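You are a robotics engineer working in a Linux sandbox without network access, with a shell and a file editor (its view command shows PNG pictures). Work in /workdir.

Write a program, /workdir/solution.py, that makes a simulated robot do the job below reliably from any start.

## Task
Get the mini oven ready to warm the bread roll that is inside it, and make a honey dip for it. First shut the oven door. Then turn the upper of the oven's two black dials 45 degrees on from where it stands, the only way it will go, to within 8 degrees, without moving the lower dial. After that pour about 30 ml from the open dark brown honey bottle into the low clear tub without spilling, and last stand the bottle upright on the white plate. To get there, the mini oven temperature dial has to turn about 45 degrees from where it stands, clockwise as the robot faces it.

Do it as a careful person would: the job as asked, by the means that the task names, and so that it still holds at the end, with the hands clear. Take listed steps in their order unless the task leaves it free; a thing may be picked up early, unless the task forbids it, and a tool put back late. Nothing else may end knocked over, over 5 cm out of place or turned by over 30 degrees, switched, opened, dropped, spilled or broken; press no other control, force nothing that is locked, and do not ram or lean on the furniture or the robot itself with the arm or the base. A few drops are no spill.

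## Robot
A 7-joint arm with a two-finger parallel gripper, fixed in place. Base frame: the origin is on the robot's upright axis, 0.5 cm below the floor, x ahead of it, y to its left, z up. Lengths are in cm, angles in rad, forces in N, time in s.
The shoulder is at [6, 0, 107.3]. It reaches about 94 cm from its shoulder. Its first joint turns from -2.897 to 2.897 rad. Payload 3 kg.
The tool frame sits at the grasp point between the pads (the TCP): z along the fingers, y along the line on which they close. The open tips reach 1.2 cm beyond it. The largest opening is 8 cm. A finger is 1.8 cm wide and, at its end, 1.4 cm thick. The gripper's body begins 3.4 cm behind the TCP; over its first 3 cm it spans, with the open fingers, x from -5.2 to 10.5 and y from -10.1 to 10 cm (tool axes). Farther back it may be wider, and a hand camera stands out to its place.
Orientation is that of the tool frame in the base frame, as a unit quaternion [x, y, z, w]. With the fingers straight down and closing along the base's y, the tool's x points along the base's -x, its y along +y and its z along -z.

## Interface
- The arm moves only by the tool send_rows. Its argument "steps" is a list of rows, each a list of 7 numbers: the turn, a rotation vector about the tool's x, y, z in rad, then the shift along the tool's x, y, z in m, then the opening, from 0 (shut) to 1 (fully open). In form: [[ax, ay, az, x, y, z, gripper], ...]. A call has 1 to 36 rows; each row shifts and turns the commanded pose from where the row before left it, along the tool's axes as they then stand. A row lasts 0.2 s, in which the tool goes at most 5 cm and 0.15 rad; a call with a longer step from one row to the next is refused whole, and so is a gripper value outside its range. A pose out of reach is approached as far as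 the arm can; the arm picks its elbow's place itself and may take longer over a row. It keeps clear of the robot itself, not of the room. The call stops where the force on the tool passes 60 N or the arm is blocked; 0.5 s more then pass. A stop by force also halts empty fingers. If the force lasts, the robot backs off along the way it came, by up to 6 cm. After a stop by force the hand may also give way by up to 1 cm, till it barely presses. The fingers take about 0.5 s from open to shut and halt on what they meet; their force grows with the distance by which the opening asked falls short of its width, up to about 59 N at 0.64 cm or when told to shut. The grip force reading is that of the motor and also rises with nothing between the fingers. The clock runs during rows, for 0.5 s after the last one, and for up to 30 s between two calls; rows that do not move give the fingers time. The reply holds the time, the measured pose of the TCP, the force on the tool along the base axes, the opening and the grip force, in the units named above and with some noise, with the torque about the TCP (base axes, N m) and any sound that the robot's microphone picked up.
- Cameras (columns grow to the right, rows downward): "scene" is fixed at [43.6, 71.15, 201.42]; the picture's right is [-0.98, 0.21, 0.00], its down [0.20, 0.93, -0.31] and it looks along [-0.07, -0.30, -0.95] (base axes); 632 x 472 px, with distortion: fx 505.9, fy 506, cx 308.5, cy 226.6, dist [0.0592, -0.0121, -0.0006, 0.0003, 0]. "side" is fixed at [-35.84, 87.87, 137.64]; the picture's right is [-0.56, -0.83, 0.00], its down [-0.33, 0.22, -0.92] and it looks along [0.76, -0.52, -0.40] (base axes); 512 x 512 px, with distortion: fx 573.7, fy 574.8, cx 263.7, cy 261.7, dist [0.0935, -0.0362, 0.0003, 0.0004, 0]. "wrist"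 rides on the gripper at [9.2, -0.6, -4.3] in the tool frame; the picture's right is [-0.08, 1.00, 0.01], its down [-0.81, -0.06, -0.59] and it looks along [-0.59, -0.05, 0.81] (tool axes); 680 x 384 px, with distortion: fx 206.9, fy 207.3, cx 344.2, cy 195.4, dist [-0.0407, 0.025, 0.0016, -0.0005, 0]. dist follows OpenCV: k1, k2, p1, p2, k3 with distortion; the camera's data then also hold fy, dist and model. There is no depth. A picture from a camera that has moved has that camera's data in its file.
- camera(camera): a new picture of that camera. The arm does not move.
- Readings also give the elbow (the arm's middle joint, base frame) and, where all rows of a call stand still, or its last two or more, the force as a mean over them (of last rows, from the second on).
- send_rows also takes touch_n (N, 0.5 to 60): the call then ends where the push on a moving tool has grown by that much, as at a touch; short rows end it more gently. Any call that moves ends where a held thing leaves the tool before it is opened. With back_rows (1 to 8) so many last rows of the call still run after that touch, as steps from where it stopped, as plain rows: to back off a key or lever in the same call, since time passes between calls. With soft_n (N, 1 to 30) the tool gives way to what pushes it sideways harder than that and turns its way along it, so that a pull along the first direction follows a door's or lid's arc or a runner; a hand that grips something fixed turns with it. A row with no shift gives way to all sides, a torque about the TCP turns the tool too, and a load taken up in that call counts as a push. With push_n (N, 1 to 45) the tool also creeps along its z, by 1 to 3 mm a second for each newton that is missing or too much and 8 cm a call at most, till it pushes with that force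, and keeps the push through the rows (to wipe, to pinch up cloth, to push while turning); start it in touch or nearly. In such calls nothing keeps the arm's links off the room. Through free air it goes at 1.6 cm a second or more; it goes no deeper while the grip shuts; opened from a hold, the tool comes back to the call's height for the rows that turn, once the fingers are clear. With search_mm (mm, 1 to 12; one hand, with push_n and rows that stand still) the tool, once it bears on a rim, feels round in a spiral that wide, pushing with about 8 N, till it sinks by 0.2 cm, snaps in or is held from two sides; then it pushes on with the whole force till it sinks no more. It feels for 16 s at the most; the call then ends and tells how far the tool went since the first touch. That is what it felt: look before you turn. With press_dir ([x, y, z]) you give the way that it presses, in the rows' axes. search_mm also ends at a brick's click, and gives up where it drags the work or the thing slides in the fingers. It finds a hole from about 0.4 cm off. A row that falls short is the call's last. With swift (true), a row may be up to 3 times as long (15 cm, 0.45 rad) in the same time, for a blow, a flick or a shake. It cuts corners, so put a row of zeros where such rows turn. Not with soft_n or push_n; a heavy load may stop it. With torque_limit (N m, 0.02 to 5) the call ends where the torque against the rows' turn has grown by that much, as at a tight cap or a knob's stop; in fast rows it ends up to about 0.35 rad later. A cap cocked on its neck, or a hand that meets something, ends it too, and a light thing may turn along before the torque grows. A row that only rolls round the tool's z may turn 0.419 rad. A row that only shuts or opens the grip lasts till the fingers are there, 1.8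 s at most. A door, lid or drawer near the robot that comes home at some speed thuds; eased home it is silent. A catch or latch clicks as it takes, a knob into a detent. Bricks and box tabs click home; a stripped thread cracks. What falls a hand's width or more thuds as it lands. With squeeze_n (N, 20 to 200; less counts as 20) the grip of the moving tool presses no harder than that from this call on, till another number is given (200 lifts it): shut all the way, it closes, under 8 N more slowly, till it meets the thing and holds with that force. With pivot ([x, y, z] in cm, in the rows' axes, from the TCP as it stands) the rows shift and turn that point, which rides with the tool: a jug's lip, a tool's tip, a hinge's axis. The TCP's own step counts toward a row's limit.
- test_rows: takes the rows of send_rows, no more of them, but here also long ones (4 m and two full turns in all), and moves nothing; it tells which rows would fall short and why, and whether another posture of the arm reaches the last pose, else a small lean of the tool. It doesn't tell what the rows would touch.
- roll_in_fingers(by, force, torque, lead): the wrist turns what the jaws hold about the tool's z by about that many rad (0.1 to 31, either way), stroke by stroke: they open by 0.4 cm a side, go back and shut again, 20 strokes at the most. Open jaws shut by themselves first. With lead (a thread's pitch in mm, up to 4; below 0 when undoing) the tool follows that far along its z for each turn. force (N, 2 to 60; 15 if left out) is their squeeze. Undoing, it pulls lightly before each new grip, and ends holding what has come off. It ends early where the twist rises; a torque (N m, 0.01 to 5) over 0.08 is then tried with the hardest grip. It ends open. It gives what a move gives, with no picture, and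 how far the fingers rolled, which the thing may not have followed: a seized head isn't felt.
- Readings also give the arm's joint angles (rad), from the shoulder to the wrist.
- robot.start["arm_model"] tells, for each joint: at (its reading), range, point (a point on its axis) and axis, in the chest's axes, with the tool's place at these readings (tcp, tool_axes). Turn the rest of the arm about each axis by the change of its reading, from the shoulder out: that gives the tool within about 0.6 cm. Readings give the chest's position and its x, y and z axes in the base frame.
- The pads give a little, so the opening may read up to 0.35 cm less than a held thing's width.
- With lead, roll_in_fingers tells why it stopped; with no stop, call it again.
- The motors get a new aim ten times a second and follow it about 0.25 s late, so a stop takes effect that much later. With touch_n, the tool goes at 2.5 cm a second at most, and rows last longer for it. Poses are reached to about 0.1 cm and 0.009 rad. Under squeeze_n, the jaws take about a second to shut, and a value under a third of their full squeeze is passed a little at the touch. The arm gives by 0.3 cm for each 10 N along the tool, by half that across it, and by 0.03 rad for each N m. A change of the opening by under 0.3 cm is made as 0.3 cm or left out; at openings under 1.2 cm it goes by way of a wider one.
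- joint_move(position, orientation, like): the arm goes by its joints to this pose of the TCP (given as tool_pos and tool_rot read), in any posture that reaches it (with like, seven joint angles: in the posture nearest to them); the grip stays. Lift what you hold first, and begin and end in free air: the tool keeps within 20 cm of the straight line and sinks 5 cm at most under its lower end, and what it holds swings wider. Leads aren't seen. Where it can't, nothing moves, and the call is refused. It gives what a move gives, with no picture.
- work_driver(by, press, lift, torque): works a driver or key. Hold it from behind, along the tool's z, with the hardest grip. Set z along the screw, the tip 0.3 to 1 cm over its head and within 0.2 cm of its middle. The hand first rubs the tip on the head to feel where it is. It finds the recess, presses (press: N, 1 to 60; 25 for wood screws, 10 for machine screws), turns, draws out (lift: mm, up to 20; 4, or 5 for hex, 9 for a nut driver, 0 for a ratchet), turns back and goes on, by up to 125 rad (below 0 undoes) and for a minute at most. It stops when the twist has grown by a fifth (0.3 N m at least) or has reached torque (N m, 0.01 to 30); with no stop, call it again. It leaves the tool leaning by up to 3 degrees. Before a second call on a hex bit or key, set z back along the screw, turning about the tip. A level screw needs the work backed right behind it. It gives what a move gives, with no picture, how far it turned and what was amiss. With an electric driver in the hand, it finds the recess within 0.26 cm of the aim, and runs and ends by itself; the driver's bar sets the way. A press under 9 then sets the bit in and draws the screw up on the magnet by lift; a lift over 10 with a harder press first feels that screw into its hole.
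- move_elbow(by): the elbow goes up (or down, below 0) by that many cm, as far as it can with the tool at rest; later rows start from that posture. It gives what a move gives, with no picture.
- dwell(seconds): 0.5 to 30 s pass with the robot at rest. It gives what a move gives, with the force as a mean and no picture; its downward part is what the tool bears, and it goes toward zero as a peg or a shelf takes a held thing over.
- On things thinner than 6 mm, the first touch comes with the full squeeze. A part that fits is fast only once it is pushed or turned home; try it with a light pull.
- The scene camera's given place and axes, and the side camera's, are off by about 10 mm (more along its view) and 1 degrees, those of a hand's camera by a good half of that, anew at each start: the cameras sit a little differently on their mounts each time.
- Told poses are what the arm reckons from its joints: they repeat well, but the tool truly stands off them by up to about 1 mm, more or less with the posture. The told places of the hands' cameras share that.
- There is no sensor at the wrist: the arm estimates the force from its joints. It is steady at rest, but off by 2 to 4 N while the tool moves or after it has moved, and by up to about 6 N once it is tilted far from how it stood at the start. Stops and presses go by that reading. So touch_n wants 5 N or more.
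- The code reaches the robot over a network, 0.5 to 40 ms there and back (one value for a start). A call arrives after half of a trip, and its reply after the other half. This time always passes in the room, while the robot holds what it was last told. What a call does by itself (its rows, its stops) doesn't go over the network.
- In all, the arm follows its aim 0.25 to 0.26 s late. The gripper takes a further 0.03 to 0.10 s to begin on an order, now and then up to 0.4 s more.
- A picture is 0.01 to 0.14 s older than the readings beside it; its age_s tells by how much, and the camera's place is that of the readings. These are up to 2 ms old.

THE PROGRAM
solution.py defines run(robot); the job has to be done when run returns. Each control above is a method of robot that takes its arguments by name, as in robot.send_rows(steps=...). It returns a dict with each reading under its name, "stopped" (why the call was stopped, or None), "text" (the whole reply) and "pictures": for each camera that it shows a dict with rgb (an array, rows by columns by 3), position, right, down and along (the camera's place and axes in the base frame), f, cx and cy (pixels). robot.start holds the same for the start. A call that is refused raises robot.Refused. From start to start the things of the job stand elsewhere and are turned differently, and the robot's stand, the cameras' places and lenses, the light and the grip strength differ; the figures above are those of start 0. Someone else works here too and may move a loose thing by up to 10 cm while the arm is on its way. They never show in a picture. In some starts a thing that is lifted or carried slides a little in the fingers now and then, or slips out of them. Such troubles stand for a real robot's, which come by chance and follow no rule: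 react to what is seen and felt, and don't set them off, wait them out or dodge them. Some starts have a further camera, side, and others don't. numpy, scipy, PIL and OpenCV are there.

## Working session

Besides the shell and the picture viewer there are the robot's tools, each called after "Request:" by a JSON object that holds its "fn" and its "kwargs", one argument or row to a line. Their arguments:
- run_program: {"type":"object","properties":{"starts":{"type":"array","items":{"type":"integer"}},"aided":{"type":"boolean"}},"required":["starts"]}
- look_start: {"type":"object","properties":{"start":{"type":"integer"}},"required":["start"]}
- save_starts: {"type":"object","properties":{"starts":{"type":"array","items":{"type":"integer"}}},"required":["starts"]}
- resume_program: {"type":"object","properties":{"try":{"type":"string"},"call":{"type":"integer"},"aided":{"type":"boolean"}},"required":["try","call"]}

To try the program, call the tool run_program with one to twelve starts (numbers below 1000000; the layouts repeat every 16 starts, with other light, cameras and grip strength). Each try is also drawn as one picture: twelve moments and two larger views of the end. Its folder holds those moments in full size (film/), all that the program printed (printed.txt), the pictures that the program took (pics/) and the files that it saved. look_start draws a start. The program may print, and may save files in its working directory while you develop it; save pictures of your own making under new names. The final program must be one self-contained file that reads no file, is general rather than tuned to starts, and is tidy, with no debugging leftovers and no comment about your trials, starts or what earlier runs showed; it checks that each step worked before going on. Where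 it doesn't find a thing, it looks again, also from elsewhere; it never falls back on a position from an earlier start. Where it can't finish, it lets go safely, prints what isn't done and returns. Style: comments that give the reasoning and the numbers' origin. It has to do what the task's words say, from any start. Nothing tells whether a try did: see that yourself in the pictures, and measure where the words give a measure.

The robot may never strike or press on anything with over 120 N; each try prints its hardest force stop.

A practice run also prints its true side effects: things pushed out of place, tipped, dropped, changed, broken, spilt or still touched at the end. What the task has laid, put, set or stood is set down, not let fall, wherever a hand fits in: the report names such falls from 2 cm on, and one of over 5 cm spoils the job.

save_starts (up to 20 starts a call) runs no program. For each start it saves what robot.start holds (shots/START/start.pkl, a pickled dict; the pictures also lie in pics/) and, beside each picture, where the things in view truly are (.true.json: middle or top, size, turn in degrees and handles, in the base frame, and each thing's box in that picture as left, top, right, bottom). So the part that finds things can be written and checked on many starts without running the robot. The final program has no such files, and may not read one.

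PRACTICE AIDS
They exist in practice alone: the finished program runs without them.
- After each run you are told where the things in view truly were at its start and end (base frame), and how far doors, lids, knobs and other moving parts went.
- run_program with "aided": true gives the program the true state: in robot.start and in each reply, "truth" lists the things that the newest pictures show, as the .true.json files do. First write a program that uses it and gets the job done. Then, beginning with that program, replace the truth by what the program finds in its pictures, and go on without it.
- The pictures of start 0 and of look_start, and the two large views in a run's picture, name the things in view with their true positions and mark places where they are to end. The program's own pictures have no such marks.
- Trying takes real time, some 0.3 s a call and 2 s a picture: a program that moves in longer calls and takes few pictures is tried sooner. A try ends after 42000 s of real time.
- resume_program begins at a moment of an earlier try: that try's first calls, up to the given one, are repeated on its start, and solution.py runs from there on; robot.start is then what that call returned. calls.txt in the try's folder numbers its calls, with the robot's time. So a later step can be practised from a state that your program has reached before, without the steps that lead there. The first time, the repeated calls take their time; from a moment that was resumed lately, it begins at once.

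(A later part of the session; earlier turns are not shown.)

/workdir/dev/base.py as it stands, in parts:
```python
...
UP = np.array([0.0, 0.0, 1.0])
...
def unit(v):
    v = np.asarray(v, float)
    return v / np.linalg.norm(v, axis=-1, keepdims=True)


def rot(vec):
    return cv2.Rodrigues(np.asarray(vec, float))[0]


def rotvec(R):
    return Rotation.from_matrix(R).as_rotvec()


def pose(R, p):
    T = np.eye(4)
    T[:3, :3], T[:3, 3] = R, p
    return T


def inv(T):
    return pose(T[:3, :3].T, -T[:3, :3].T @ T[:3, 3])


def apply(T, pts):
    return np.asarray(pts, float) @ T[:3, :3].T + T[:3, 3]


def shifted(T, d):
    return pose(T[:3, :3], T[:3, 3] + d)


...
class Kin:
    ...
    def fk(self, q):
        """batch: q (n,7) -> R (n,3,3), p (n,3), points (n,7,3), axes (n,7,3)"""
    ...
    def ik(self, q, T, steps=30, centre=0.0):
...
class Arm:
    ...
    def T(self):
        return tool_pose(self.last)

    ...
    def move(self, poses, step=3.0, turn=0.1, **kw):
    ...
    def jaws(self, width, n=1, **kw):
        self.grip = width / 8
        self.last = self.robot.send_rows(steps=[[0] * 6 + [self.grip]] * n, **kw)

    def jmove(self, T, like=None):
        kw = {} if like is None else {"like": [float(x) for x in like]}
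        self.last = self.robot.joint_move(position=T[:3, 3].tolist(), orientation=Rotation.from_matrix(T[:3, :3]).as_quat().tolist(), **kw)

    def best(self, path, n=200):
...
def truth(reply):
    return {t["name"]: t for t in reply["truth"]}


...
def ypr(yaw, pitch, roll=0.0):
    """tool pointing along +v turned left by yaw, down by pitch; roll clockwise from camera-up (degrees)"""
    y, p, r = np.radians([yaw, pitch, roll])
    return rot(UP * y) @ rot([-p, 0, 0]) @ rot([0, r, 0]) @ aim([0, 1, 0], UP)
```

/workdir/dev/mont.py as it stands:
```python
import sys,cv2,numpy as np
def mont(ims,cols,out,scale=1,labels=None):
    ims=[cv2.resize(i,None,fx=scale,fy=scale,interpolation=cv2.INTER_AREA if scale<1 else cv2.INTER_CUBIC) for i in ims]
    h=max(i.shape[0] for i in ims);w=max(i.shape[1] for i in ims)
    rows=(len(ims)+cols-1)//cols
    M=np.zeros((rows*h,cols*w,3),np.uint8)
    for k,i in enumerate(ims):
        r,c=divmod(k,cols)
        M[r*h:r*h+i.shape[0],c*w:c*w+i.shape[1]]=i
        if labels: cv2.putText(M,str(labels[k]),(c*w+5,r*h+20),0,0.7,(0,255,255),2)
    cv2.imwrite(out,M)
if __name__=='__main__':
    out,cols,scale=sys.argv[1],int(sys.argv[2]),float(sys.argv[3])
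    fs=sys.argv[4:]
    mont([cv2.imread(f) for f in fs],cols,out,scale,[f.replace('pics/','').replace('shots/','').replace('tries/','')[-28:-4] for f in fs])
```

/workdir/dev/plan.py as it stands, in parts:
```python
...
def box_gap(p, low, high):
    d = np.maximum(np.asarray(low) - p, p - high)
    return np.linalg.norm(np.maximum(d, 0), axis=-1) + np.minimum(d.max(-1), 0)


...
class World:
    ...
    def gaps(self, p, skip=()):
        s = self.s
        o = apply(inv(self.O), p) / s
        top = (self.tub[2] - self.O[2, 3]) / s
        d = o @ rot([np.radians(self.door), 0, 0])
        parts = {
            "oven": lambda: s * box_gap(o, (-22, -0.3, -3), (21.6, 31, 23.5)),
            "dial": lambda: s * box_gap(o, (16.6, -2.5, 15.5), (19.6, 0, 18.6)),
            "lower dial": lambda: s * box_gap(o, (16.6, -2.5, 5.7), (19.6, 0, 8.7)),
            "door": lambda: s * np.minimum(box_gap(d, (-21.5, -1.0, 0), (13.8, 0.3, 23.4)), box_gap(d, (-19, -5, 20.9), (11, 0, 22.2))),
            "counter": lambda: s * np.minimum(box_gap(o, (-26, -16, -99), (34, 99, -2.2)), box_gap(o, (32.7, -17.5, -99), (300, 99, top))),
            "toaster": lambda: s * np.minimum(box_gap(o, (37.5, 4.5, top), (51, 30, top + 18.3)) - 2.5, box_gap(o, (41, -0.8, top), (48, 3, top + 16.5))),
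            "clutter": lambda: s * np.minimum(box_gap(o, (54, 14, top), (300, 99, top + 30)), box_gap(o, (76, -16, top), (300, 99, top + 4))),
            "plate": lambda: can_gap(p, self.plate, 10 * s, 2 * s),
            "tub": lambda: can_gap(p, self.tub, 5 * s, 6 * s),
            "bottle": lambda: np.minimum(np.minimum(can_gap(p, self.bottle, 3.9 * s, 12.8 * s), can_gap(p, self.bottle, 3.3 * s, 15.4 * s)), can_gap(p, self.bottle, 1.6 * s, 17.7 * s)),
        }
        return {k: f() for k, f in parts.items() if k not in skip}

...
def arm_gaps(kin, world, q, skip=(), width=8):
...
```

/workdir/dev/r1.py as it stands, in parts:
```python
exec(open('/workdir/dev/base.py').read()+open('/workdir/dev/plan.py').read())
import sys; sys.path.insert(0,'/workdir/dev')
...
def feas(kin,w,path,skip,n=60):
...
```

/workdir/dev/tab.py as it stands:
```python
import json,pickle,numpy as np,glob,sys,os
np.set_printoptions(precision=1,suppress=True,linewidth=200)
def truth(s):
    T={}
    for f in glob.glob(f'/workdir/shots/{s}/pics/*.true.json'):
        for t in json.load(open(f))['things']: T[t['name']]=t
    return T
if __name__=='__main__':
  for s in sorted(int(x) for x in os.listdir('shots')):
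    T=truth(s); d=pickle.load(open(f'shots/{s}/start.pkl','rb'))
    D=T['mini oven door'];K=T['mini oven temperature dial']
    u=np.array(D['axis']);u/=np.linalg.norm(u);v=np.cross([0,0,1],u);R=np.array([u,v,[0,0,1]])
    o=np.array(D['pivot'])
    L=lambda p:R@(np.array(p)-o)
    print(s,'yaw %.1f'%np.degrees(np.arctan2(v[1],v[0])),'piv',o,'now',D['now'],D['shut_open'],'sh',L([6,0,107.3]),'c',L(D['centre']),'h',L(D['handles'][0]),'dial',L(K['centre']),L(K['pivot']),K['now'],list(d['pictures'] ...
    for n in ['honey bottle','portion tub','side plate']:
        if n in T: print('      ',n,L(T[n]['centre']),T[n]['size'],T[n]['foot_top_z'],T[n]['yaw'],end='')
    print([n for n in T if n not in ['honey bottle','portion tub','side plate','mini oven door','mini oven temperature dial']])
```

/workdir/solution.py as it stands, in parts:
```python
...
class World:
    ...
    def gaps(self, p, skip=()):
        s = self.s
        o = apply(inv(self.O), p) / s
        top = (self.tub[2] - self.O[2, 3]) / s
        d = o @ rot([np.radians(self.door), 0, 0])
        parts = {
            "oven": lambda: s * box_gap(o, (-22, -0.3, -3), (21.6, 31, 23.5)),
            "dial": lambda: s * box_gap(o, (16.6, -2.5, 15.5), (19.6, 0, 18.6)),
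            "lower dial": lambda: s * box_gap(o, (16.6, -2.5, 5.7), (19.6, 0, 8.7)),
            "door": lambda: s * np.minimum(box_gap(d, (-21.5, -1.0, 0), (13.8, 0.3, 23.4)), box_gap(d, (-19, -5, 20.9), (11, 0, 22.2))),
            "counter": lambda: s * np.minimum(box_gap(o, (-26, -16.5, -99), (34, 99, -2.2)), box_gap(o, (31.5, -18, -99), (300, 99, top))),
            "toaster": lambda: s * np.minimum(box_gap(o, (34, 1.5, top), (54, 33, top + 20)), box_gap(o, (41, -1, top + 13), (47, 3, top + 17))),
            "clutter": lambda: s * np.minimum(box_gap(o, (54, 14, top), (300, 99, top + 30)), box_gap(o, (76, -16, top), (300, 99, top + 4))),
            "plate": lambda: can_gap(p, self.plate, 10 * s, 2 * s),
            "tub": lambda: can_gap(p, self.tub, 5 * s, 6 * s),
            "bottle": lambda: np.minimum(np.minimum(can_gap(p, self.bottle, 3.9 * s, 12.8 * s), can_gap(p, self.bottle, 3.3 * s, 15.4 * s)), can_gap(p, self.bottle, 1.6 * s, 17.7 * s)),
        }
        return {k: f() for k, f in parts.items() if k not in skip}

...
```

View /workdir/viz/a.png

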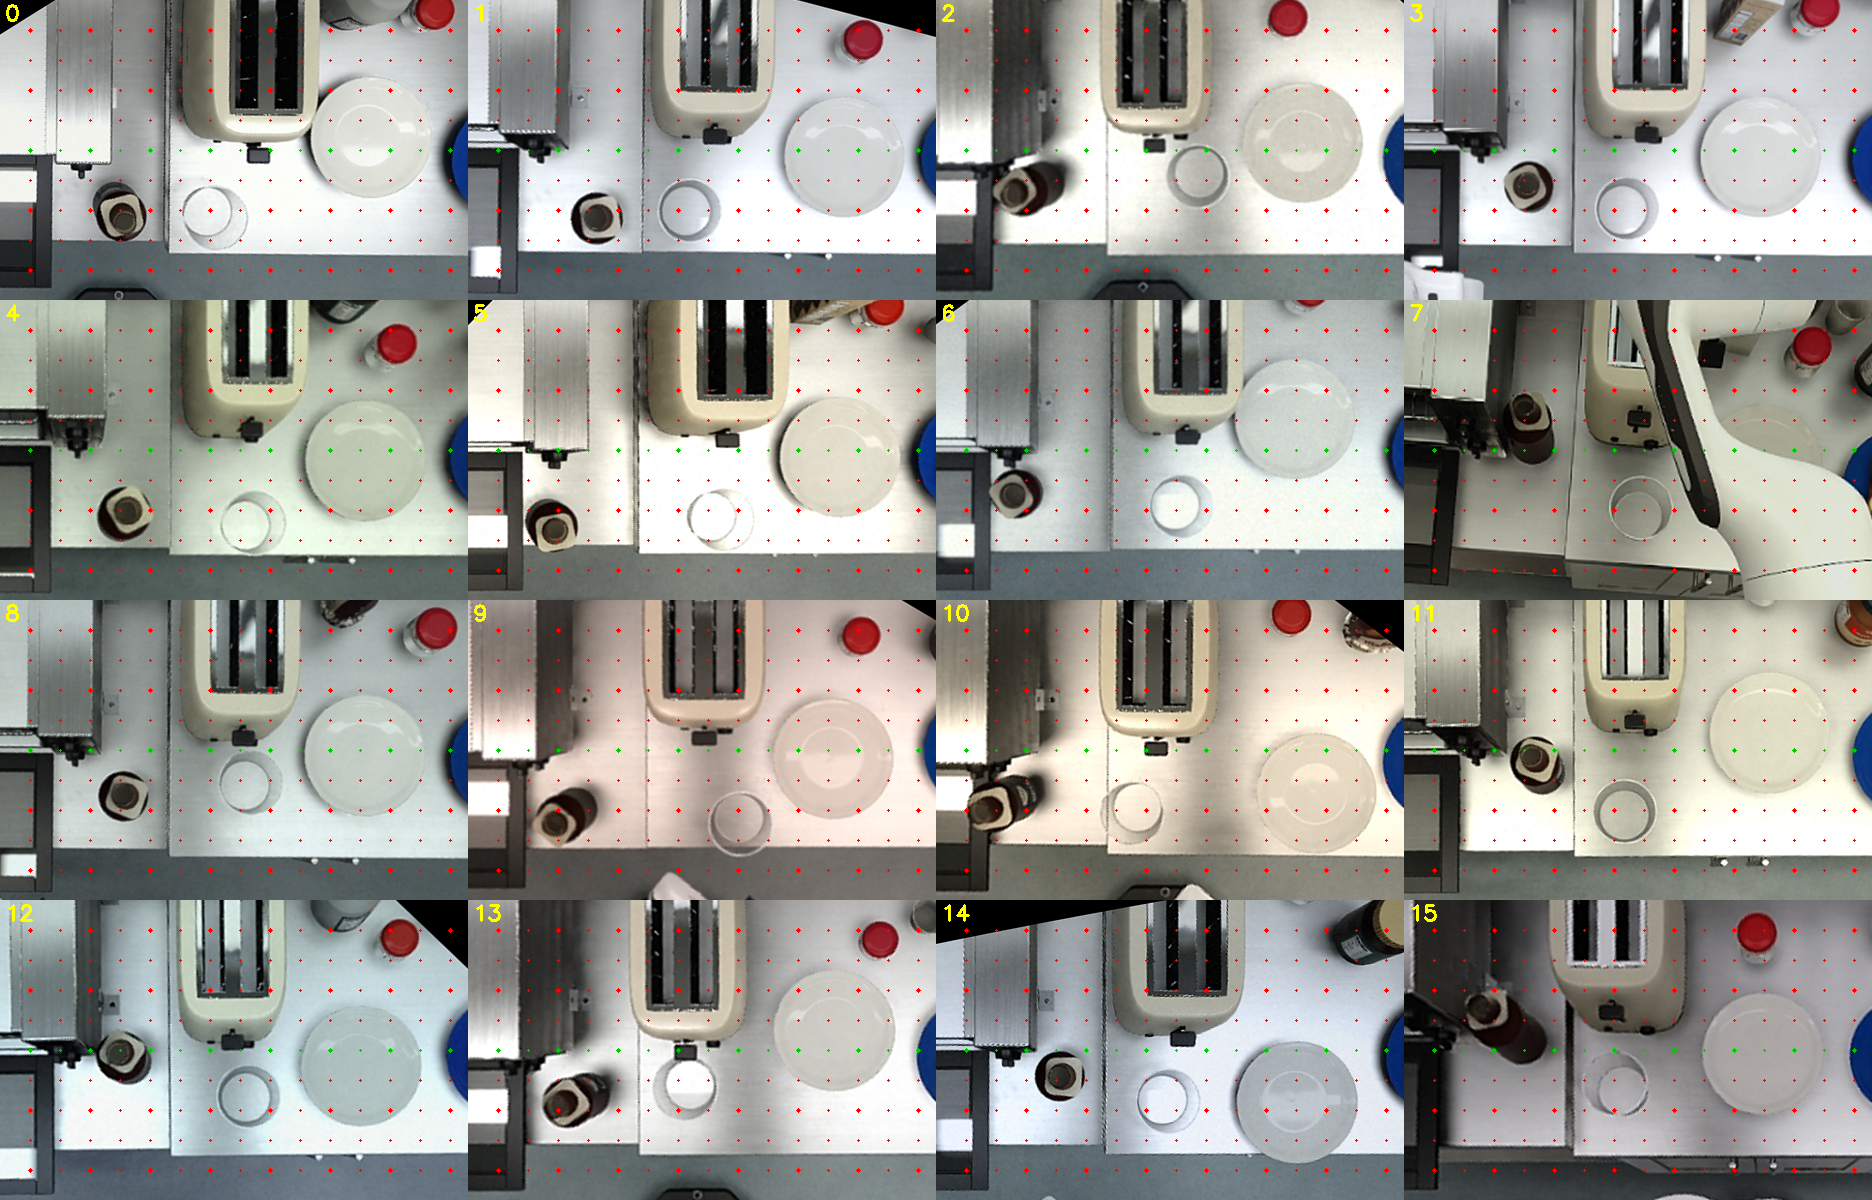

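```bash
cd /workdir
python3 - <<'E'
s=open('/workdir/dev/plan.py').read()
s=s.replace('''np.minimum(box_gap(o, (-26, -16.5, -99), (34, 99, -2.2)), box_gap(o, (31.5, -18, -99), (300, 99, top)))''','''np.minimum(box_gap(o, (-26, -16, -99), (34, 99, -2.2)), box_gap(o, (32.7, -17.5, -99), (300, 99, top)))''')
s=s.replace('''np.minimum(box_gap(o, (34, 1.5, top), (54, 33, top + 20)), box_gap(o, (41, -1, top + 13), (47, 3, top + 17)))''','''np.minimum(box_gap(o, (37.5, 4.5, top), (51, 30, top + 18.3)) - 2.5, box_gap(o, (41, -0.8, top), (48, 3, top + 16.5)))''')
open('/workdir/dev/plan.py','w').write(s)
E
cat > dev/r2.py <<'E'
from r1 import *
beta=float(sys.argv[1]);gam=np.radians(20)
for s in [0,2,4,6,7,12,15]:
    kin=Kin(pickle.load(open(f'/workdir/shots/{s}/start.pkl','rb')));w=World(TR(s))
    out={k:[] for k in ['pick','pour+','pour-','place']}
    Y=range(-75,91,15)
    for yaw in Y:
        R=w.O[:3,:3]@ypr(yaw,beta);z=R[:,2];f=unit(z*[1,1,0]);G=pose(R,w.bottle+UP*16.3*w.s)
        out['pick'].append(feas(kin,w,[shifted(G,-4*z),G,shifted(G,UP*12)],['bottle']))
        G=pose(R,w.plate+UP*17*w.s)
        out['place'].append(feas(kin,w,[shifted(G,UP*8),G,shifted(G,-4*z)],['bottle']))
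        for d in (1,-1):
            path=[];e=d*R[:,1]*np.cos(gam)+f*np.sin(gam)
            for a,h in ((40,20),(70,12),(85,10),(100,10)):
                Q=rot(np.cross(UP,e)*np.radians(a));path.append(pose(Q@R,w.tub+UP*h-Q@(1.4*UP+1.55*e)))
            out['pour'+'+-'[d<0]].append(feas(kin,w,path,['bottle']))
    print('%-6d'%s,*['%7d'%y for y in Y])
    for k,v in out.items(): print('%-6s'%k,*v)
E
sed -i 's/arm_gaps(kin,w,q,skip)/arm_gaps(kin,w,q,skip,4)/' dev/r1.py; python3 dev/r2.py 30
```

```text
0          -75     -60     -45     -30     -15       0      15      30      45      60      75      90
pick   -1.4/9-  0.2/9-  2.3/8-  4.8/6-  6.2/6-  6.7/5-  6.9/4-  6.9/6+  6.6/6+  5.8/7+  3.8/8+  2.0/9+
pour+  -0.2/3-    .       .    -0.2/1+ -0.2/3- -0.2/4+ -0.2/4+ -0.2/3+ -0.9/3- -1.6/2- -1.6/0-    .   
pour-  -3.5/9- -3.9/9- -0.2/8- -0.2/7- -0.2/6- -0.2/6- -0.2/6- -0.2/3-    .    -0.2/0+ -0.2/4+ -0.2/7+
place  -3.2/9- -0.4/9-  0.6/9-  1.9/8-  3.2/4-  5.0/6-  7.3/5+  9.0/6+  6.8/7+  4.7/7+    .       .   
2          -75     -60     -45     -30     -15       0      15      30      45      60      75      90
pick   -3.4/9- -2.0/9- -0.3/7-  1.3/6-  1.7/6-  2.3/4-  2.9/3-  3.5/5+  2.9/6+  2.3/6+  1.3/8+  0.4/9+
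pour+     .       .    -0.5/0- -0.0/2+ -0.0/3- -0.0/3+ -0.0/3- -0.7/2- -2.8/2-    .       .       .   
pour-  -5.8/9- -5.8/9- -5.0/8- -3.7/7- -2.4/7- -1.8/6- -0.0/3-    .       .    -0.0/3+ -0.0/7+ -0.2/8+
place  -2.8/9-  0.4/9-  0.9/8-  2.1/6-  3.5/6+  5.4/6+  7.8/7+  9.0/8+  7.3/8+  5.2/9+  3.5/4+    .   
4          -75     -60     -45     -30     -15       0      15      30      45      60      75      90
pick   -0.2/8-  1.7/7-  3.8/5-  6.3/4-  7.6/4-  8.2/4-  8.8/4-  9.0/4-  8.9/4+  7.8/5+  6.8/6+  5.7/8+
pour+     .       .       .    -0.0/2- -0.0/2- -0.0/3+ -0.0/3+ -0.0/3- -0.0/2- -0.0/0+ -0.0/1+ -0.9/0+
pour-  -0.0/8- -0.0/6- -0.0/5- -0.0/4- -0.0/4- -0.0/4- -0.0/3-    .       .    -0.0/3+ -0.0/4+ -0.0/5+
place  -0.0/9-  0.8/9-  2.1/8-  3.4/6-  5.3/7+  7.6/7+  9.0/7+  9.0/8+  9.0/9+  8.6/9+  6.9/9+    .   
6          -75     -60     -45     -30     -15       0      15      30      45      60      75      90
pick   -2.8/9- -1.9/9-  0.3/9-  2.2/9-  2.7/8-  3.3/5-  3.1/3-  2.5/3+  1.9/7+  1.5/8+  1.1/9+ -0.3/9+
pour+   0.2/2-    .       .       .     0.2/2-  0.2/2-  0.2/2-  0.2/2+ -1.0/2- -3.2/1-    .       .   
pour-  -3.5/8- -3.3/9- -1.8/8-  0.2/7-  0.2/7-  0.2/7-  0.2/5-  0.2/2-    .       .     0.2/4+  0.2/7+
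place  -4.3/9- -3.4/9- -1.2/9- -0.7/7-  0.1/6-  1.8/6+  3.9/7+  5.8/7+  3.4/8+  1.3/8+    .       .   
7          -75     -60     -45     -30     -15       0      15      30      45      60      75      90
pick   -7.2/9- -8.0/9- -6.6/9- -5.8/8- -3.5/6- -3.0/5- -1.1/5- -1.8/4- -3.6/4- -5.0/5- -5.2/5+ -5.2/6+
pour+     .       .       .       .       .       .    -0.3/1-    .       .    -2.6/1- -2.8/3+ -2.5/1-
pour-  -2.8/7- -2.6/6- -1.9/5- -0.3/4- -0.3/2- -0.3/1-    .       .       .       .       .       .   
place  -2.3/4-  0.5/3-  1.1/1-  2.3/1-  3.8/2-  5.9/2+  8.3/1-  9.0/2+  8.5/3+  6.4/5+  4.7/6+  3.1/7+
12         -75     -60     -45     -30     -15       0      15      30      45      60      75      90
pick   -6.8/9- -5.6/9- -4.1/8- -2.6/6- -1.2/6-  1.0/5-  1.6/4-  0.9/5+ -0.6/6+ -2.3/7+ -3.4/8+ -3.0/9+
pour+  -0.0/1-    .       .    -0.0/1- -0.0/2- -0.0/3- -0.0/3+ -0.0/3- -1.0/2- -2.1/1- -3.3/1+ -3.8/3+
pour-  -3.2/9- -3.5/7- -3.2/6- -1.4/5- -0.0/4- -0.0/4- -0.0/4- -0.0/1-    .    -0.0/1+ -0.0/4+ -0.0/5+
place   0.6/8-  1.2/7-  2.5/7-  3.9/5-  5.8/5-  8.2/7+  9.0/7+  9.0/8+  9.0/9+  9.0/9+  7.7/9+  6.1/9+
15         -75     -60     -45     -30     -15       0      15      30      45      60      75      90
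pick   -6.7/9- -6.7/9- -5.3/9- -3.5/8- -2.7/6- -0.8/5-  1.3/4-  0.9/5- -0.1/4-  0.5/5-  1.0/4+  0.1/5+
pour+   0.1/2-  0.1/1-    .       .       .       .       .    -2.2/2-    .    -2.8/0- -3.0/1- -6.0/2+
pour-  -3.0/8- -4.8/7- -2.3/6- -0.2/5-  0.0/3-  0.1/2-  0.1/1-    .     0.1/0-    .       .       .   
place  -1.0/3-  0.1/1-    .       .       .       .     9.0/1+  9.0/1-  9.0/0+  7.4/2+  5.7/4+  4.2/5+
```

```bash
cd /workdir && cat > dev/e3.py <<'E'
def run(robot):
    arm = Arm(robot)
    tr = truth(robot.start)
    w = World(tr); s=w.s; w.door=88
    R = w.O[:3,:3] @ ypr(-5, 30, 0)
    z = R[:,2]
    G = pose(R, w.bottle + UP*(17.7*s-1.4))
    pre = shifted(G, -6*z); high = shifted(pre, UP*18)
    R0 = w.O[:3,:3] @ ypr(-20, 30, 0)
    gam=np.radians(20); e=-R0[:,1]*np.cos(gam)+unit(R0[:,2]*[1,1,0])*np.sin(gam)
    def pourpose(a):
        Q=rot(np.cross(UP,e)*np.radians(a)); h=np.interp(a,[0,40,70,85],[27,22,13,11])
        return pose(Q@R0,w.tub+UP*h-Q@(1.4*UP+1.55*e))
    up = shifted(G, UP*14)
    path=[high, pre, G, up]+[pourpose(a) for a in (0,30,50,70,90,110)]
    arm.jmove(high, arm.best(path))
    def show(n,t=2):
        r=robot.dwell(seconds=t); print(n, r['time'], r['mean force'], r['moment'], r['width'], r.get('sound',''))
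    def see(c):
        t=truth(robot.camera(camera=c)); b=t.get('honey bottle')
        print('   ',b and (b['tilt'],apply(inv(arm.T),b['centre'])), arm.q, np.array(arm_gaps(arm.kin,w,arm.q,['bottle'],3.2)).ravel())
    arm.move(pre); show('pre')
    arm.move(G, 1, touch_n=6); show('G'); print(arm.T[:3,3]-G[:3,3])
    arm.jaws(0, squeeze_n=200); show('closed')
    arm.move([shifted(G,UP*1),up],2); show('up')
    see('wrist')
    arm.move([pourpose(a) for a in (0,15,30,45,60,70)],2); show('70')
    for a in range(78,96,2):
        arm.move(pourpose(a),1,.04)
        print(a,[robot.dwell(seconds=1)['mean force'][2] for _ in range(8)])
        see('wrist')
        if a>84: robot.camera(camera='side')
    arm.move([pourpose(a) for a in (80,60,40,20,0)],1,.06); show('back'); see('wrist'); see('scene')
E
cat dev/base.py dev/plan.py dev/e3.py > solution.py
```

```text
(no output)
```

Request:
{"fn": "run_program", "kwargs": {
  "starts": [0],
  "aided": true
}}

```text
start 0: the program ran to its end; ended at 156 s after 111 calls; force stops 0; side effects: honey is still touched; picture: runs/005_start0/film.png
truly, at the start (base frame, cm): mini oven door middle [15.4, 68.9, 88.3], turned to 88.0 degrees (shut 0.0, open 88.0); mini oven temperature dial middle [39.1, 60.8, 105.3], turned to 0.0 degrees (shut 0.0, open 270.0); honey bottle middle [38.0, 50.1, 94.7], turned 160.0 degrees; portion tub middle [48.5, 38.9, 92.7], turned -37.0 degrees; side plate middle [76.9, 29.2, 90.7], turned 52.0 degrees
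truly, at the end (base frame, cm): mini oven door middle [15.4, 68.9, 88.3], turned to 88.0 degrees (shut 0.0, open 88.0); mini oven temperature dial middle [39.1, 60.8, 105.3], turned to 0.0 degrees (shut 0.0, open 270.0); honey bottle middle [48.7, 37.4, 107.6], turned 145.0 degrees; portion tub middle [48.7, 38.8, 92.7], turned -36.0 degrees; side plate middle [76.9, 29.2, 90.7], turned 52.0 degrees; toaster cancel button middle [57.6, 47.1, 93.6], slid to -0.0 (shut 0.0, open 0.2); toaster browning dial middle [61.6, 42.6, 93.6], turned to 100.0 degrees (shut 0.0, open 250.0); toaster lever middle [67.7, 53.1, 102.6], slid to -0.0 (shut 0.0, open 7.8); mini oven timer dial middle [39.1, 60.8, 95.2], turned to -0.0 degrees (shut 0.0, open 270.0); toaster middle [70.1, 55.5, 99.4], turned -45.0 degrees; jug cap middle [90.3, 48.5, 109.9], turned 40.0 degrees
truly, parts that move: mini oven door turns from 0 (shut) to 88 (open) degrees: 88 at the start, 88 to 88 on the way, 88 at the end; mini oven temperature dial turns from 0 (shut) to 270 (open) degrees: 0 at the start, 0 to 0 on the way, 0 at the end; mini oven timer dial turns from 0 (shut) to 270 (open) degrees: -0 at the start, -0 to -0 on the way, -0 at the end; toaster cancel button slides from 0 (shut) to 2 (open) mm: -0 at the start, -0 to -0 on the way, -0 at the end; toaster lever slides from 0 (shut) to 78 (open) mm: -0 at the start, -0 to -0 on the way, -0 at the end; toaster browning dial turns from 0 (shut) to 250 (open) degrees: 100 at the start, 100 to 100 on the way, 100 at the end
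best 52 [ 1.11 -0.4  -0.11  2.39 -1.19  0.3  -1.85] 0.5878308610178156 135.061823866627
pre 8.9 [-1.84, 1.12, 0.91] [-0.14, -0.01, 0.03] 7.99 
G 14.4 [0.05, 1.04, 1.07] [-0.14, 0.11, 0.05] 7.99 
[ 0.01 -0.05 -0.11]
closed 18.2 [-0.23, 0.05, 1.6] [-0.28, 0.06, 0.05] 3.26 
up 22.8 [-0.76, 0.93, -6.64] [-0.07, 0.03, 0.02] 3.26 
    (0, array([-6.59,  0.06,  3.75])) [ 0.91 -0.16  0.01  2.27 -1.55  0.19 -1.47] [9.12 4.51]
70 30.6 [0.8, -1.99, -4.38] [1.04, 0.32, 0.21] 3.26 
78 [-4.9, -4.89, -4.93, -4.95, -4.94, -4.99, -5.0, -5.02]
    (79, array([-6.65,  0.05,  3.85])) [ 0.93  0.12  0.06  2.24 -1.42  1.17 -2.42] [0.63 7.06]
80 [-1.83, -1.83, -1.83, -1.83, -1.82, -1.81, -1.85, -1.86]
    (80, array([-6.64,  0.03,  3.83])) [ 0.94  0.14  0.06  2.23 -1.41  1.19 -2.44] [0.63 7.26]
82 [-2.52, -2.5, -2.46, -2.43, -2.45, -2.46, -2.45, -2.43]
    (82, array([-6.56,  0.05,  3.8 ])) [ 0.94  0.14  0.07  2.23 -1.42  1.21 -2.44] [0.51 7.37]
84 [-4.02, -4.02, -4.06, -4.05, -4.05, -4.05, -4.03, -4.02]
    (84, array([-6.61,  0.12,  3.85])) [ 0.95  0.16  0.07  2.23 -1.42  1.23 -2.46] [0.37 7.56]
86 [-4.55, -4.49, -4.45, -4.48, -4.5, -4.51, -4.51, -4.51]
    (86, array([-6.6 ,  0.1 ,  3.77])) [ 0.95  0.18  0.07  2.21 -1.42  1.27 -2.49] [0.2  7.65]
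88 [-4.27, -4.16, -4.16, -4.14, -4.11, -4.14, -4.13, -4.13]
    (88, array([-6.55,  0.06,  3.81])) [ 0.96  0.18  0.07  2.21 -1.43  1.28 -2.51] [0.25 7.64]
90 [-1.57, -1.38, -1.33, -1.34, -1.37, -1.34, -1.33, -1.33]
    (90, array([-6.68,  0.06,  3.83])) [ 0.96  0.2   0.07  2.19 -1.42  1.31 -2.53] [0.22 7.62]
92 [-2.3, -2.22, -2.1, -2.1, -2.11, -2.09, -2.1, -2.12]
    (92, array([-6.64,  0.14,  3.82])) [ 0.96  0.21  0.08  2.19 -1.43  1.33 -2.55] [0.07 7.61]
94 [-3.17, -3.0, -2.98, -2.98, -2.98, -2.95, -2.94, -2.94]
    (94, array([-6.62,  0.03,  3.79])) [ 0.97  0.21  0.08  2.19 -1.44  1.36 -2.58] [0.1 7.6]
back 155.7 [0.39, 1.04, -4.09] [-0.08, 0.13, 0.08] 3.25 
    (0, array([-6.49, -0.02,  3.83])) [ 0.81 -0.23 -0.17  2.35 -1.67  0.19 -1.41] [12.    5.45]
    (0, array([-6.49, -0.02,  3.83])) [ 0.81 -0.23 -0.17  2.35 -1.67  0.19 -1.41] [12.    5.45]
```

```bash
cd /workdir && python3 dev/mont.py viz/a.png 3 0.92 $(ls runs/005_start0/pics/*wrist.png | sed -n '5,12p') $(ls runs/005_start0/pics/*side.png | tail -1)
```

```text
(no output)
```

View /workdir/viz/a.png

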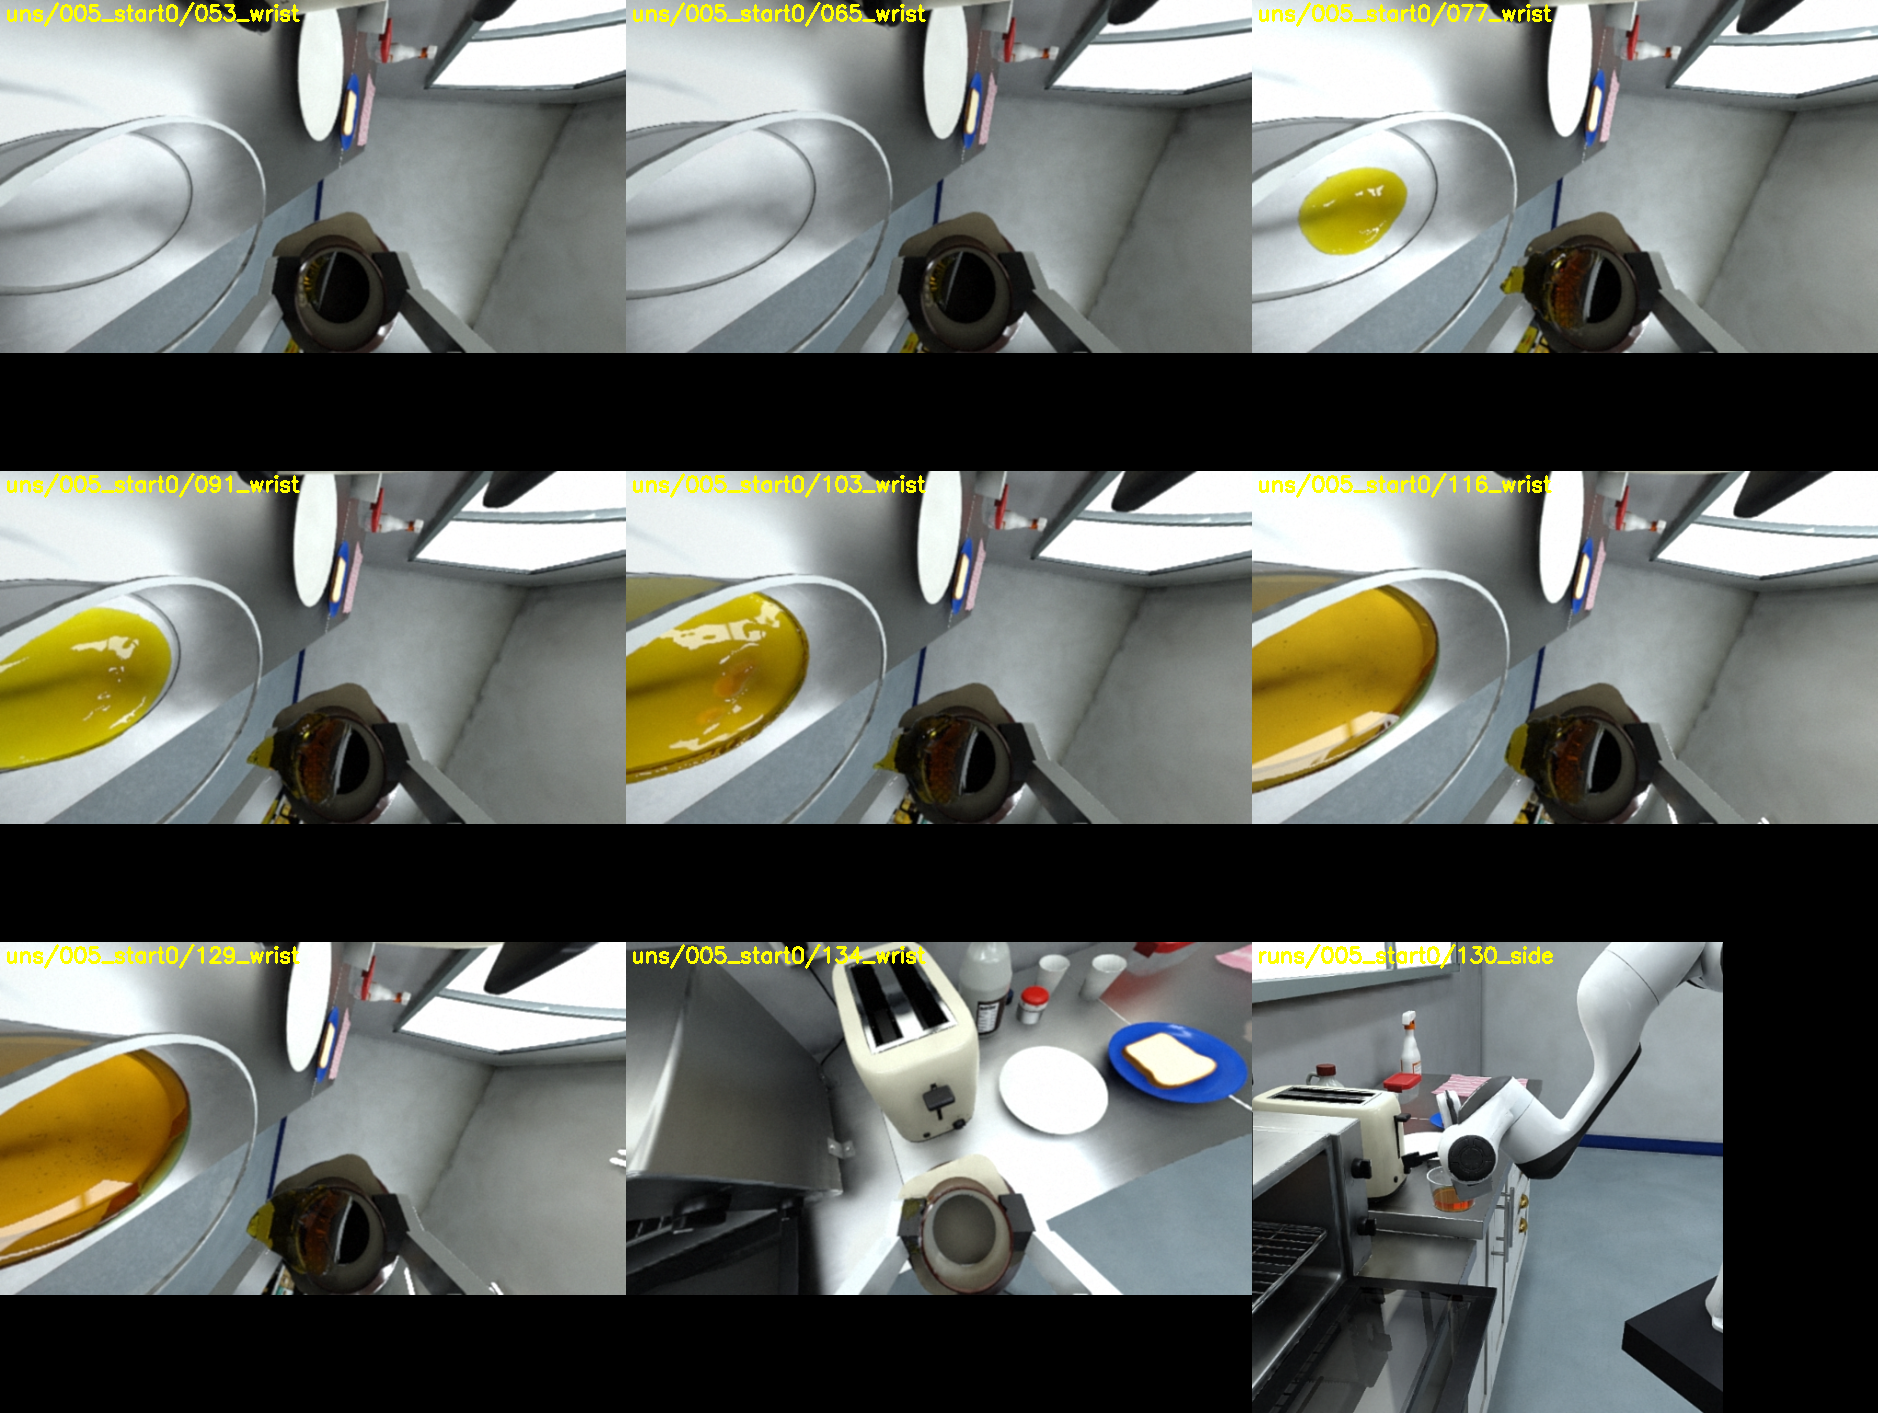

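```bash
cd /workdir
python3 - <<'E'
import cv2,sys
sys.path.insert(0,'/workdir/dev')
from mont import mont
ims=[(255*(cv2.imread(f'/workdir/runs/005_start0/pics/{n}_wrist.png')[230:384,250:460]/255.)**.55).astype('u1') for n in ('065','091','134')]
mont(ims,3,'/workdir/viz/a.png',3)
E
```

```text
(no output)
```

View /workdir/viz/a.png

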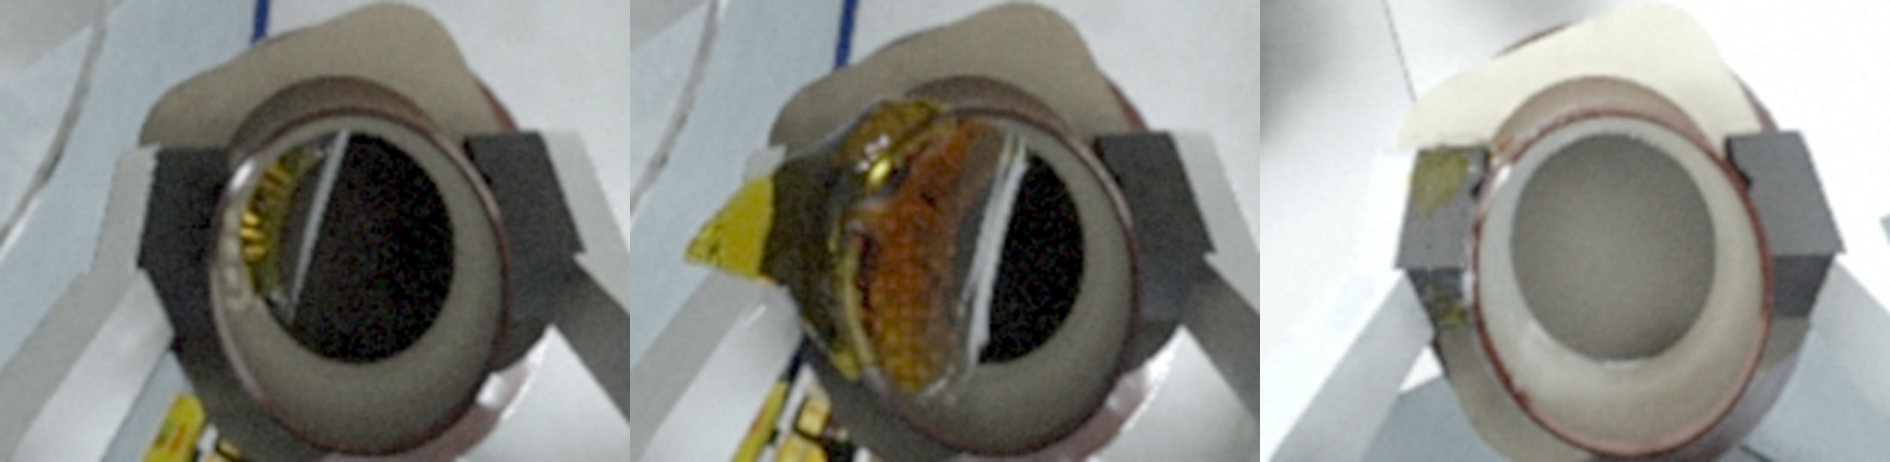

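```bash
cd /workdir && cat > dev/r3.py <<'E'
from r1 import *
kin=Kin(pickle.load(open(f'/workdir/shots/0/start.pkl','rb')))
seqs=[[[1.8,-0.87,-0.6,2.53,-0.75,0.75,-2.67],[1.57,-0.39,-0.12,2.61,-2.28,0.67,-0.7],[1.44,-0.14,-0.21,2.51,-2.58,0.9,-0.4],[1.62,0.28,-0.11,2.08,-1.78,1.32,-0.76]],
[[-1.02,0.79,2.19,2.34,-1.4,0.63,-2.16],[-0.83,0.69,1.78,2.46,-2.09,0.46,-1.56],[-0.54,0.72,1.52,2.31,-2.19,0.48,-1.52],[-0.82,0.63,1.88,2.27,-1.62,0.44,-1.96]],
[[-0.97,0.74,1.94,2.22,-1.03,0.98,-2.34],[-0.86,0.72,1.85,2.12,-0.89,1.14,-2.41],[-0.49,0.76,1.49,1.91,-0.71,1.4,-2.52]],[[0.97,0.21,0.08,2.19,-1.44,1.36,-2.58],[0.81,-0.23,-0.17,2.35,-1.67,0.19,-1.41]]]
for seq in seqs:
    for a,b in zip(seq,seq[1:]):
        Ra,pa,_,_=kin.fk(np.array(a));Rb,pb,_,_=kin.fk(np.array(b));q=np.array(a)
        for t in np.linspace(0,1,20):
            q,e=kin.ik(q,pose(Ra[0]@rot(t*rotvec(Ra[0].T@Rb[0])),pa[0]+t*(pb[0]-pa[0])),4)
        print(np.array(b)-a,'pred err',q[0]-b)
E
python3 dev/r3.py
cat > dev/e2.py <<'E'
def run(robot):
    arm = Arm(robot)
    tr = truth(robot.start)
    w = World(tr); s=w.s; w.door=88
    R = w.O[:3,:3] @ ypr(-15, 5, 0)
    z = unit(R[:,2]*[1,1,0])
    G = pose(R, w.bottle + UP*7.5*s - 0.55*z)
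    pre = shifted(G, -6*z); high = shifted(pre, UP*28)
    R0 = w.O[:3,:3] @ ypr(-35, 5, 0); e=R0[:,1]; f=unit(R0[:,2]*[1,1,0])
    def pourpose(a):
        Q=rot(np.cross(UP,e)*np.radians(a)); p=w.tub-Q@(10.2*s*UP+1.55*e+.55*f); p[2]=w.tub[2]+np.interp(a,[0,40,70],[17,16,12])
        return pose(Q@R0,p)
    up = shifted(G, UP*16)
    path=[high, shifted(pre,UP*14), pre, G, up]+[pourpose(a) for a in (0,30,50,70,90,110)]
    arm.jmove(high, arm.best(path))
    def show(n,t=2):
        r=robot.dwell(seconds=t); print(n, r['time'], r['mean force'], r['moment'], r['width'], r.get('sound',''))
    def see(c):
        t=truth(robot.camera(camera=c)); b=t.get('honey bottle')
        print('   ',b and (b['tilt'],apply(inv(arm.T),b['centre'])), arm.q, np.array(arm_gaps(arm.kin,w,arm.q,['bottle'],7)).ravel())
    arm.move(pre); show('pre'); see('wrist')
    arm.move(G, 1, touch_n=6); show('G'); print(arm.T[:3,3]-G[:3,3]); see('wrist')
    arm.jaws(0, squeeze_n=200); show('closed')
    arm.move([shifted(G,UP*1),up],2); show('up')
    see('wrist')
    arm.move([pourpose(a) for a in (0,15,30,45,60,70)],2); show('70')
    for a in range(82,92,2):
        arm.move(pourpose(a),1,.04)
        print(a,[robot.dwell(seconds=1)['mean force'][2] for _ in range(8)])
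        see('wrist')
        if a>84: robot.camera(camera='scene')
    arm.move([pourpose(a) for a in (80,60,40,20,0)],1,.06); show('back'); see('wrist'); see('scene')
E
cat dev/base.py dev/plan.py dev/e2.py > solution.py
```

```text
[-0.2  0.5  0.5  0.1 -1.5 -0.1  2. ] pred err [-0.  0.  0. -0. -0. -0.  0.]
[-0.1  0.2 -0.1 -0.1 -0.3  0.2  0.3] pred err [ 0. -0. -0.  0. -0.  0. -0.]
[ 0.2  0.4  0.1 -0.4  0.8  0.4 -0.4] pred err [-0. -0.  0.  0. -0.  0. -0.]
[ 0.2 -0.1 -0.4  0.1 -0.7 -0.2  0.6] pred err [-0. -0.  0. -0. -0. -0.  0.]
[ 0.3  0.  -0.3 -0.1 -0.1  0.   0. ] pred err [-0.  0.  0.  0.  0.  0. -0.]
[-0.3 -0.1  0.4 -0.   0.6 -0.  -0.4] pred err [ 0.  0. -0.  0. -0.  0. -0.]
[ 0.1 -0.  -0.1 -0.1  0.1  0.2 -0.1] pred err [-0. -0. -0.  0.  0. -0. -0.]
[ 0.4  0.  -0.4 -0.2  0.2  0.3 -0.1] pred err [-0.  0.  0. -0. -0.  0.  0.]
[-0.2 -0.4 -0.2  0.2 -0.2 -1.2  1.2] pred err [-0.  0.  0. -0.  0. -0.  0.]
```

Request:
{"fn": "run_program", "kwargs": {
  "starts": [0],
  "aided": true
}}

```text
start 0: the program ran to its end; ended at 104 s after 71 calls; force stops 0; side effects: honey is still touched; picture: runs/006_start0/film.png
truly, at the start (base frame, cm): mini oven door middle [15.4, 68.9, 88.3], turned to 88.0 degrees (shut 0.0, open 88.0); mini oven temperature dial middle [39.1, 60.8, 105.3], turned to 0.0 degrees (shut 0.0, open 270.0); honey bottle middle [38.0, 50.1, 94.7], turned 160.0 degrees; portion tub middle [48.5, 38.9, 92.7], turned -37.0 degrees; side plate middle [76.9, 29.2, 90.7], turned 52.0 degrees
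truly, at the end (base frame, cm): mini oven door middle [15.4, 68.9, 88.3], turned to 88.0 degrees (shut 0.0, open 88.0); mini oven temperature dial middle [39.1, 60.8, 105.3], turned to 0.0 degrees (shut 0.0, open 270.0); honey bottle middle [48.3, 40.4, 108.0], turned 140.0 degrees; portion tub middle [48.5, 38.9, 92.7], turned -37.0 degrees; side plate middle [76.9, 29.2, 90.7], turned 52.0 degrees; toaster cancel button middle [57.6, 47.1, 93.6], slid to -0.0 (shut 0.0, open 0.2); toaster browning dial middle [61.6, 42.6, 93.6], turned to 100.0 degrees (shut 0.0, open 250.0); toaster lever middle [67.7, 53.1, 102.6], slid to -0.0 (shut 0.0, open 7.8); mini oven timer dial middle [39.1, 60.8, 95.2], turned to -0.0 degrees (shut 0.0, open 270.0); toaster middle [70.1, 55.5, 99.4], turned -45.0 degrees
truly, parts that move: mini oven door turns from 0 (shut) to 88 (open) degrees: 88 at the start, 88 to 88 on the way, 88 at the end; mini oven temperature dial turns from 0 (shut) to 270 (open) degrees: 0 at the start, 0 to 0 on the way, 0 at the end; mini oven timer dial turns from 0 (shut) to 270 (open) degrees: -0 at the start, -0 to -0 on the way, -0 at the end; toaster cancel button slides from 0 (shut) to 2 (open) mm: -0 at the start, -0 to -0 on the way, -0 at the end; toaster lever slides from 0 (shut) to 78 (open) mm: -0 at the start, -0 to -0 on the way, -0 at the end; toaster browning dial turns from 0 (shut) to 250 (open) degrees: 100 at the start, 100 to 100 on the way, 100 at the end
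best 67 [ 0.84 -0.41  0.3   2.45 -2.01  0.63 -0.84] 0.3997550212289718 134.85389101429269
pre 8.7 [-0.22, 3.04, 2.8] [-0.12, 0.35, -0.12] 7.99 
    (0, array([1.85, 0.13, 6.33])) [ 0.83  0.23  0.44  2.57 -2.37  1.29 -0.33] [0.84 6.02]
G 14.0 [0.84, -0.28, 1.74] [-0.07, 0.36, 0.17] 7.99 
[ 0.04 -0.07  0.01]
    (0, array([ 1.44, -0.09,  0.42])) [ 0.78  0.32  0.39  2.42 -2.46  1.21 -0.35] [0.7  5.93]
closed 17.9 [0.39, 1.97, 1.9] [0.06, 0.42, 0.05] 7.04 
up 22.8 [-1.2, 1.61, -5.12] [-0.05, 0.25, -0.05] 7.04 
    (0, array([ 1.34, -0.17,  0.42])) [ 0.74 -0.07  0.39  2.41 -2.3   0.85 -0.54] [6.05 4.05]
70 30.2 [0.24, -0.37, -3.6] [0.05, 0.4, 0.1] 7.06 
82 [-4.54, -4.54, -4.57, -4.6, -4.59, -4.63, -4.64, -4.66]
    (82, array([ 1.26, -0.07,  0.4 ])) [ 0.68  0.27  0.41  2.27 -2.26  1.22  0.9 ] [2.89 8.13]
84 [-2.82, -2.82, -2.82, -2.83, -2.82, -2.8, -2.85, -2.85]
    (84, array([ 1.28, -0.1 ,  0.45])) [ 0.68  0.27  0.42  2.27 -2.27  1.22  0.93] [2.97 8.16]
86 [-3.09, -3.05, -3.01, -2.98, -2.99, -3.01, -3.0, -2.98]
    (86, array([ 1.29, -0.08,  0.44])) [ 0.67  0.27  0.42  2.28 -2.27  1.22  0.96] [3.2  8.19]
88 [-3.91, -3.8, -3.82, -3.81, -3.81, -3.81, -3.79, -3.78]
    (88, array([ 1.3 , -0.12,  0.41])) [ 0.67  0.27  0.42  2.28 -2.27  1.23  1.  ] [3.28 8.22]
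90 [-4.58, -4.47, -4.44, -4.46, -4.49, -4.51, -4.5, -4.5]
    (90, array([ 1.31, -0.14,  0.49])) [ 0.67  0.28  0.42  2.28 -2.28  1.24  1.04] [3.17 8.26]
back 103.5 [0.2, 1.03, -2.52] [0.21, 0.51, 0.09] 7.04 
    (0, array([ 1.47, -0.06,  0.47])) [ 0.62 -0.02  0.32  2.43 -2.17  0.99 -0.57] [6.34 5.35]
    (0, array([ 1.47, -0.06,  0.47])) [ 0.62 -0.02  0.32  2.43 -2.17  0.99 -0.57] [6.34 5.35]
```

```bash
cd /workdir
python3 dev/mont.py viz/a.png 3 0.92 $(ls runs/006_start0/pics/*wrist.png | sed -n '2p;3p;6p;7p;8p;9p')
```

```text
(no output)
```

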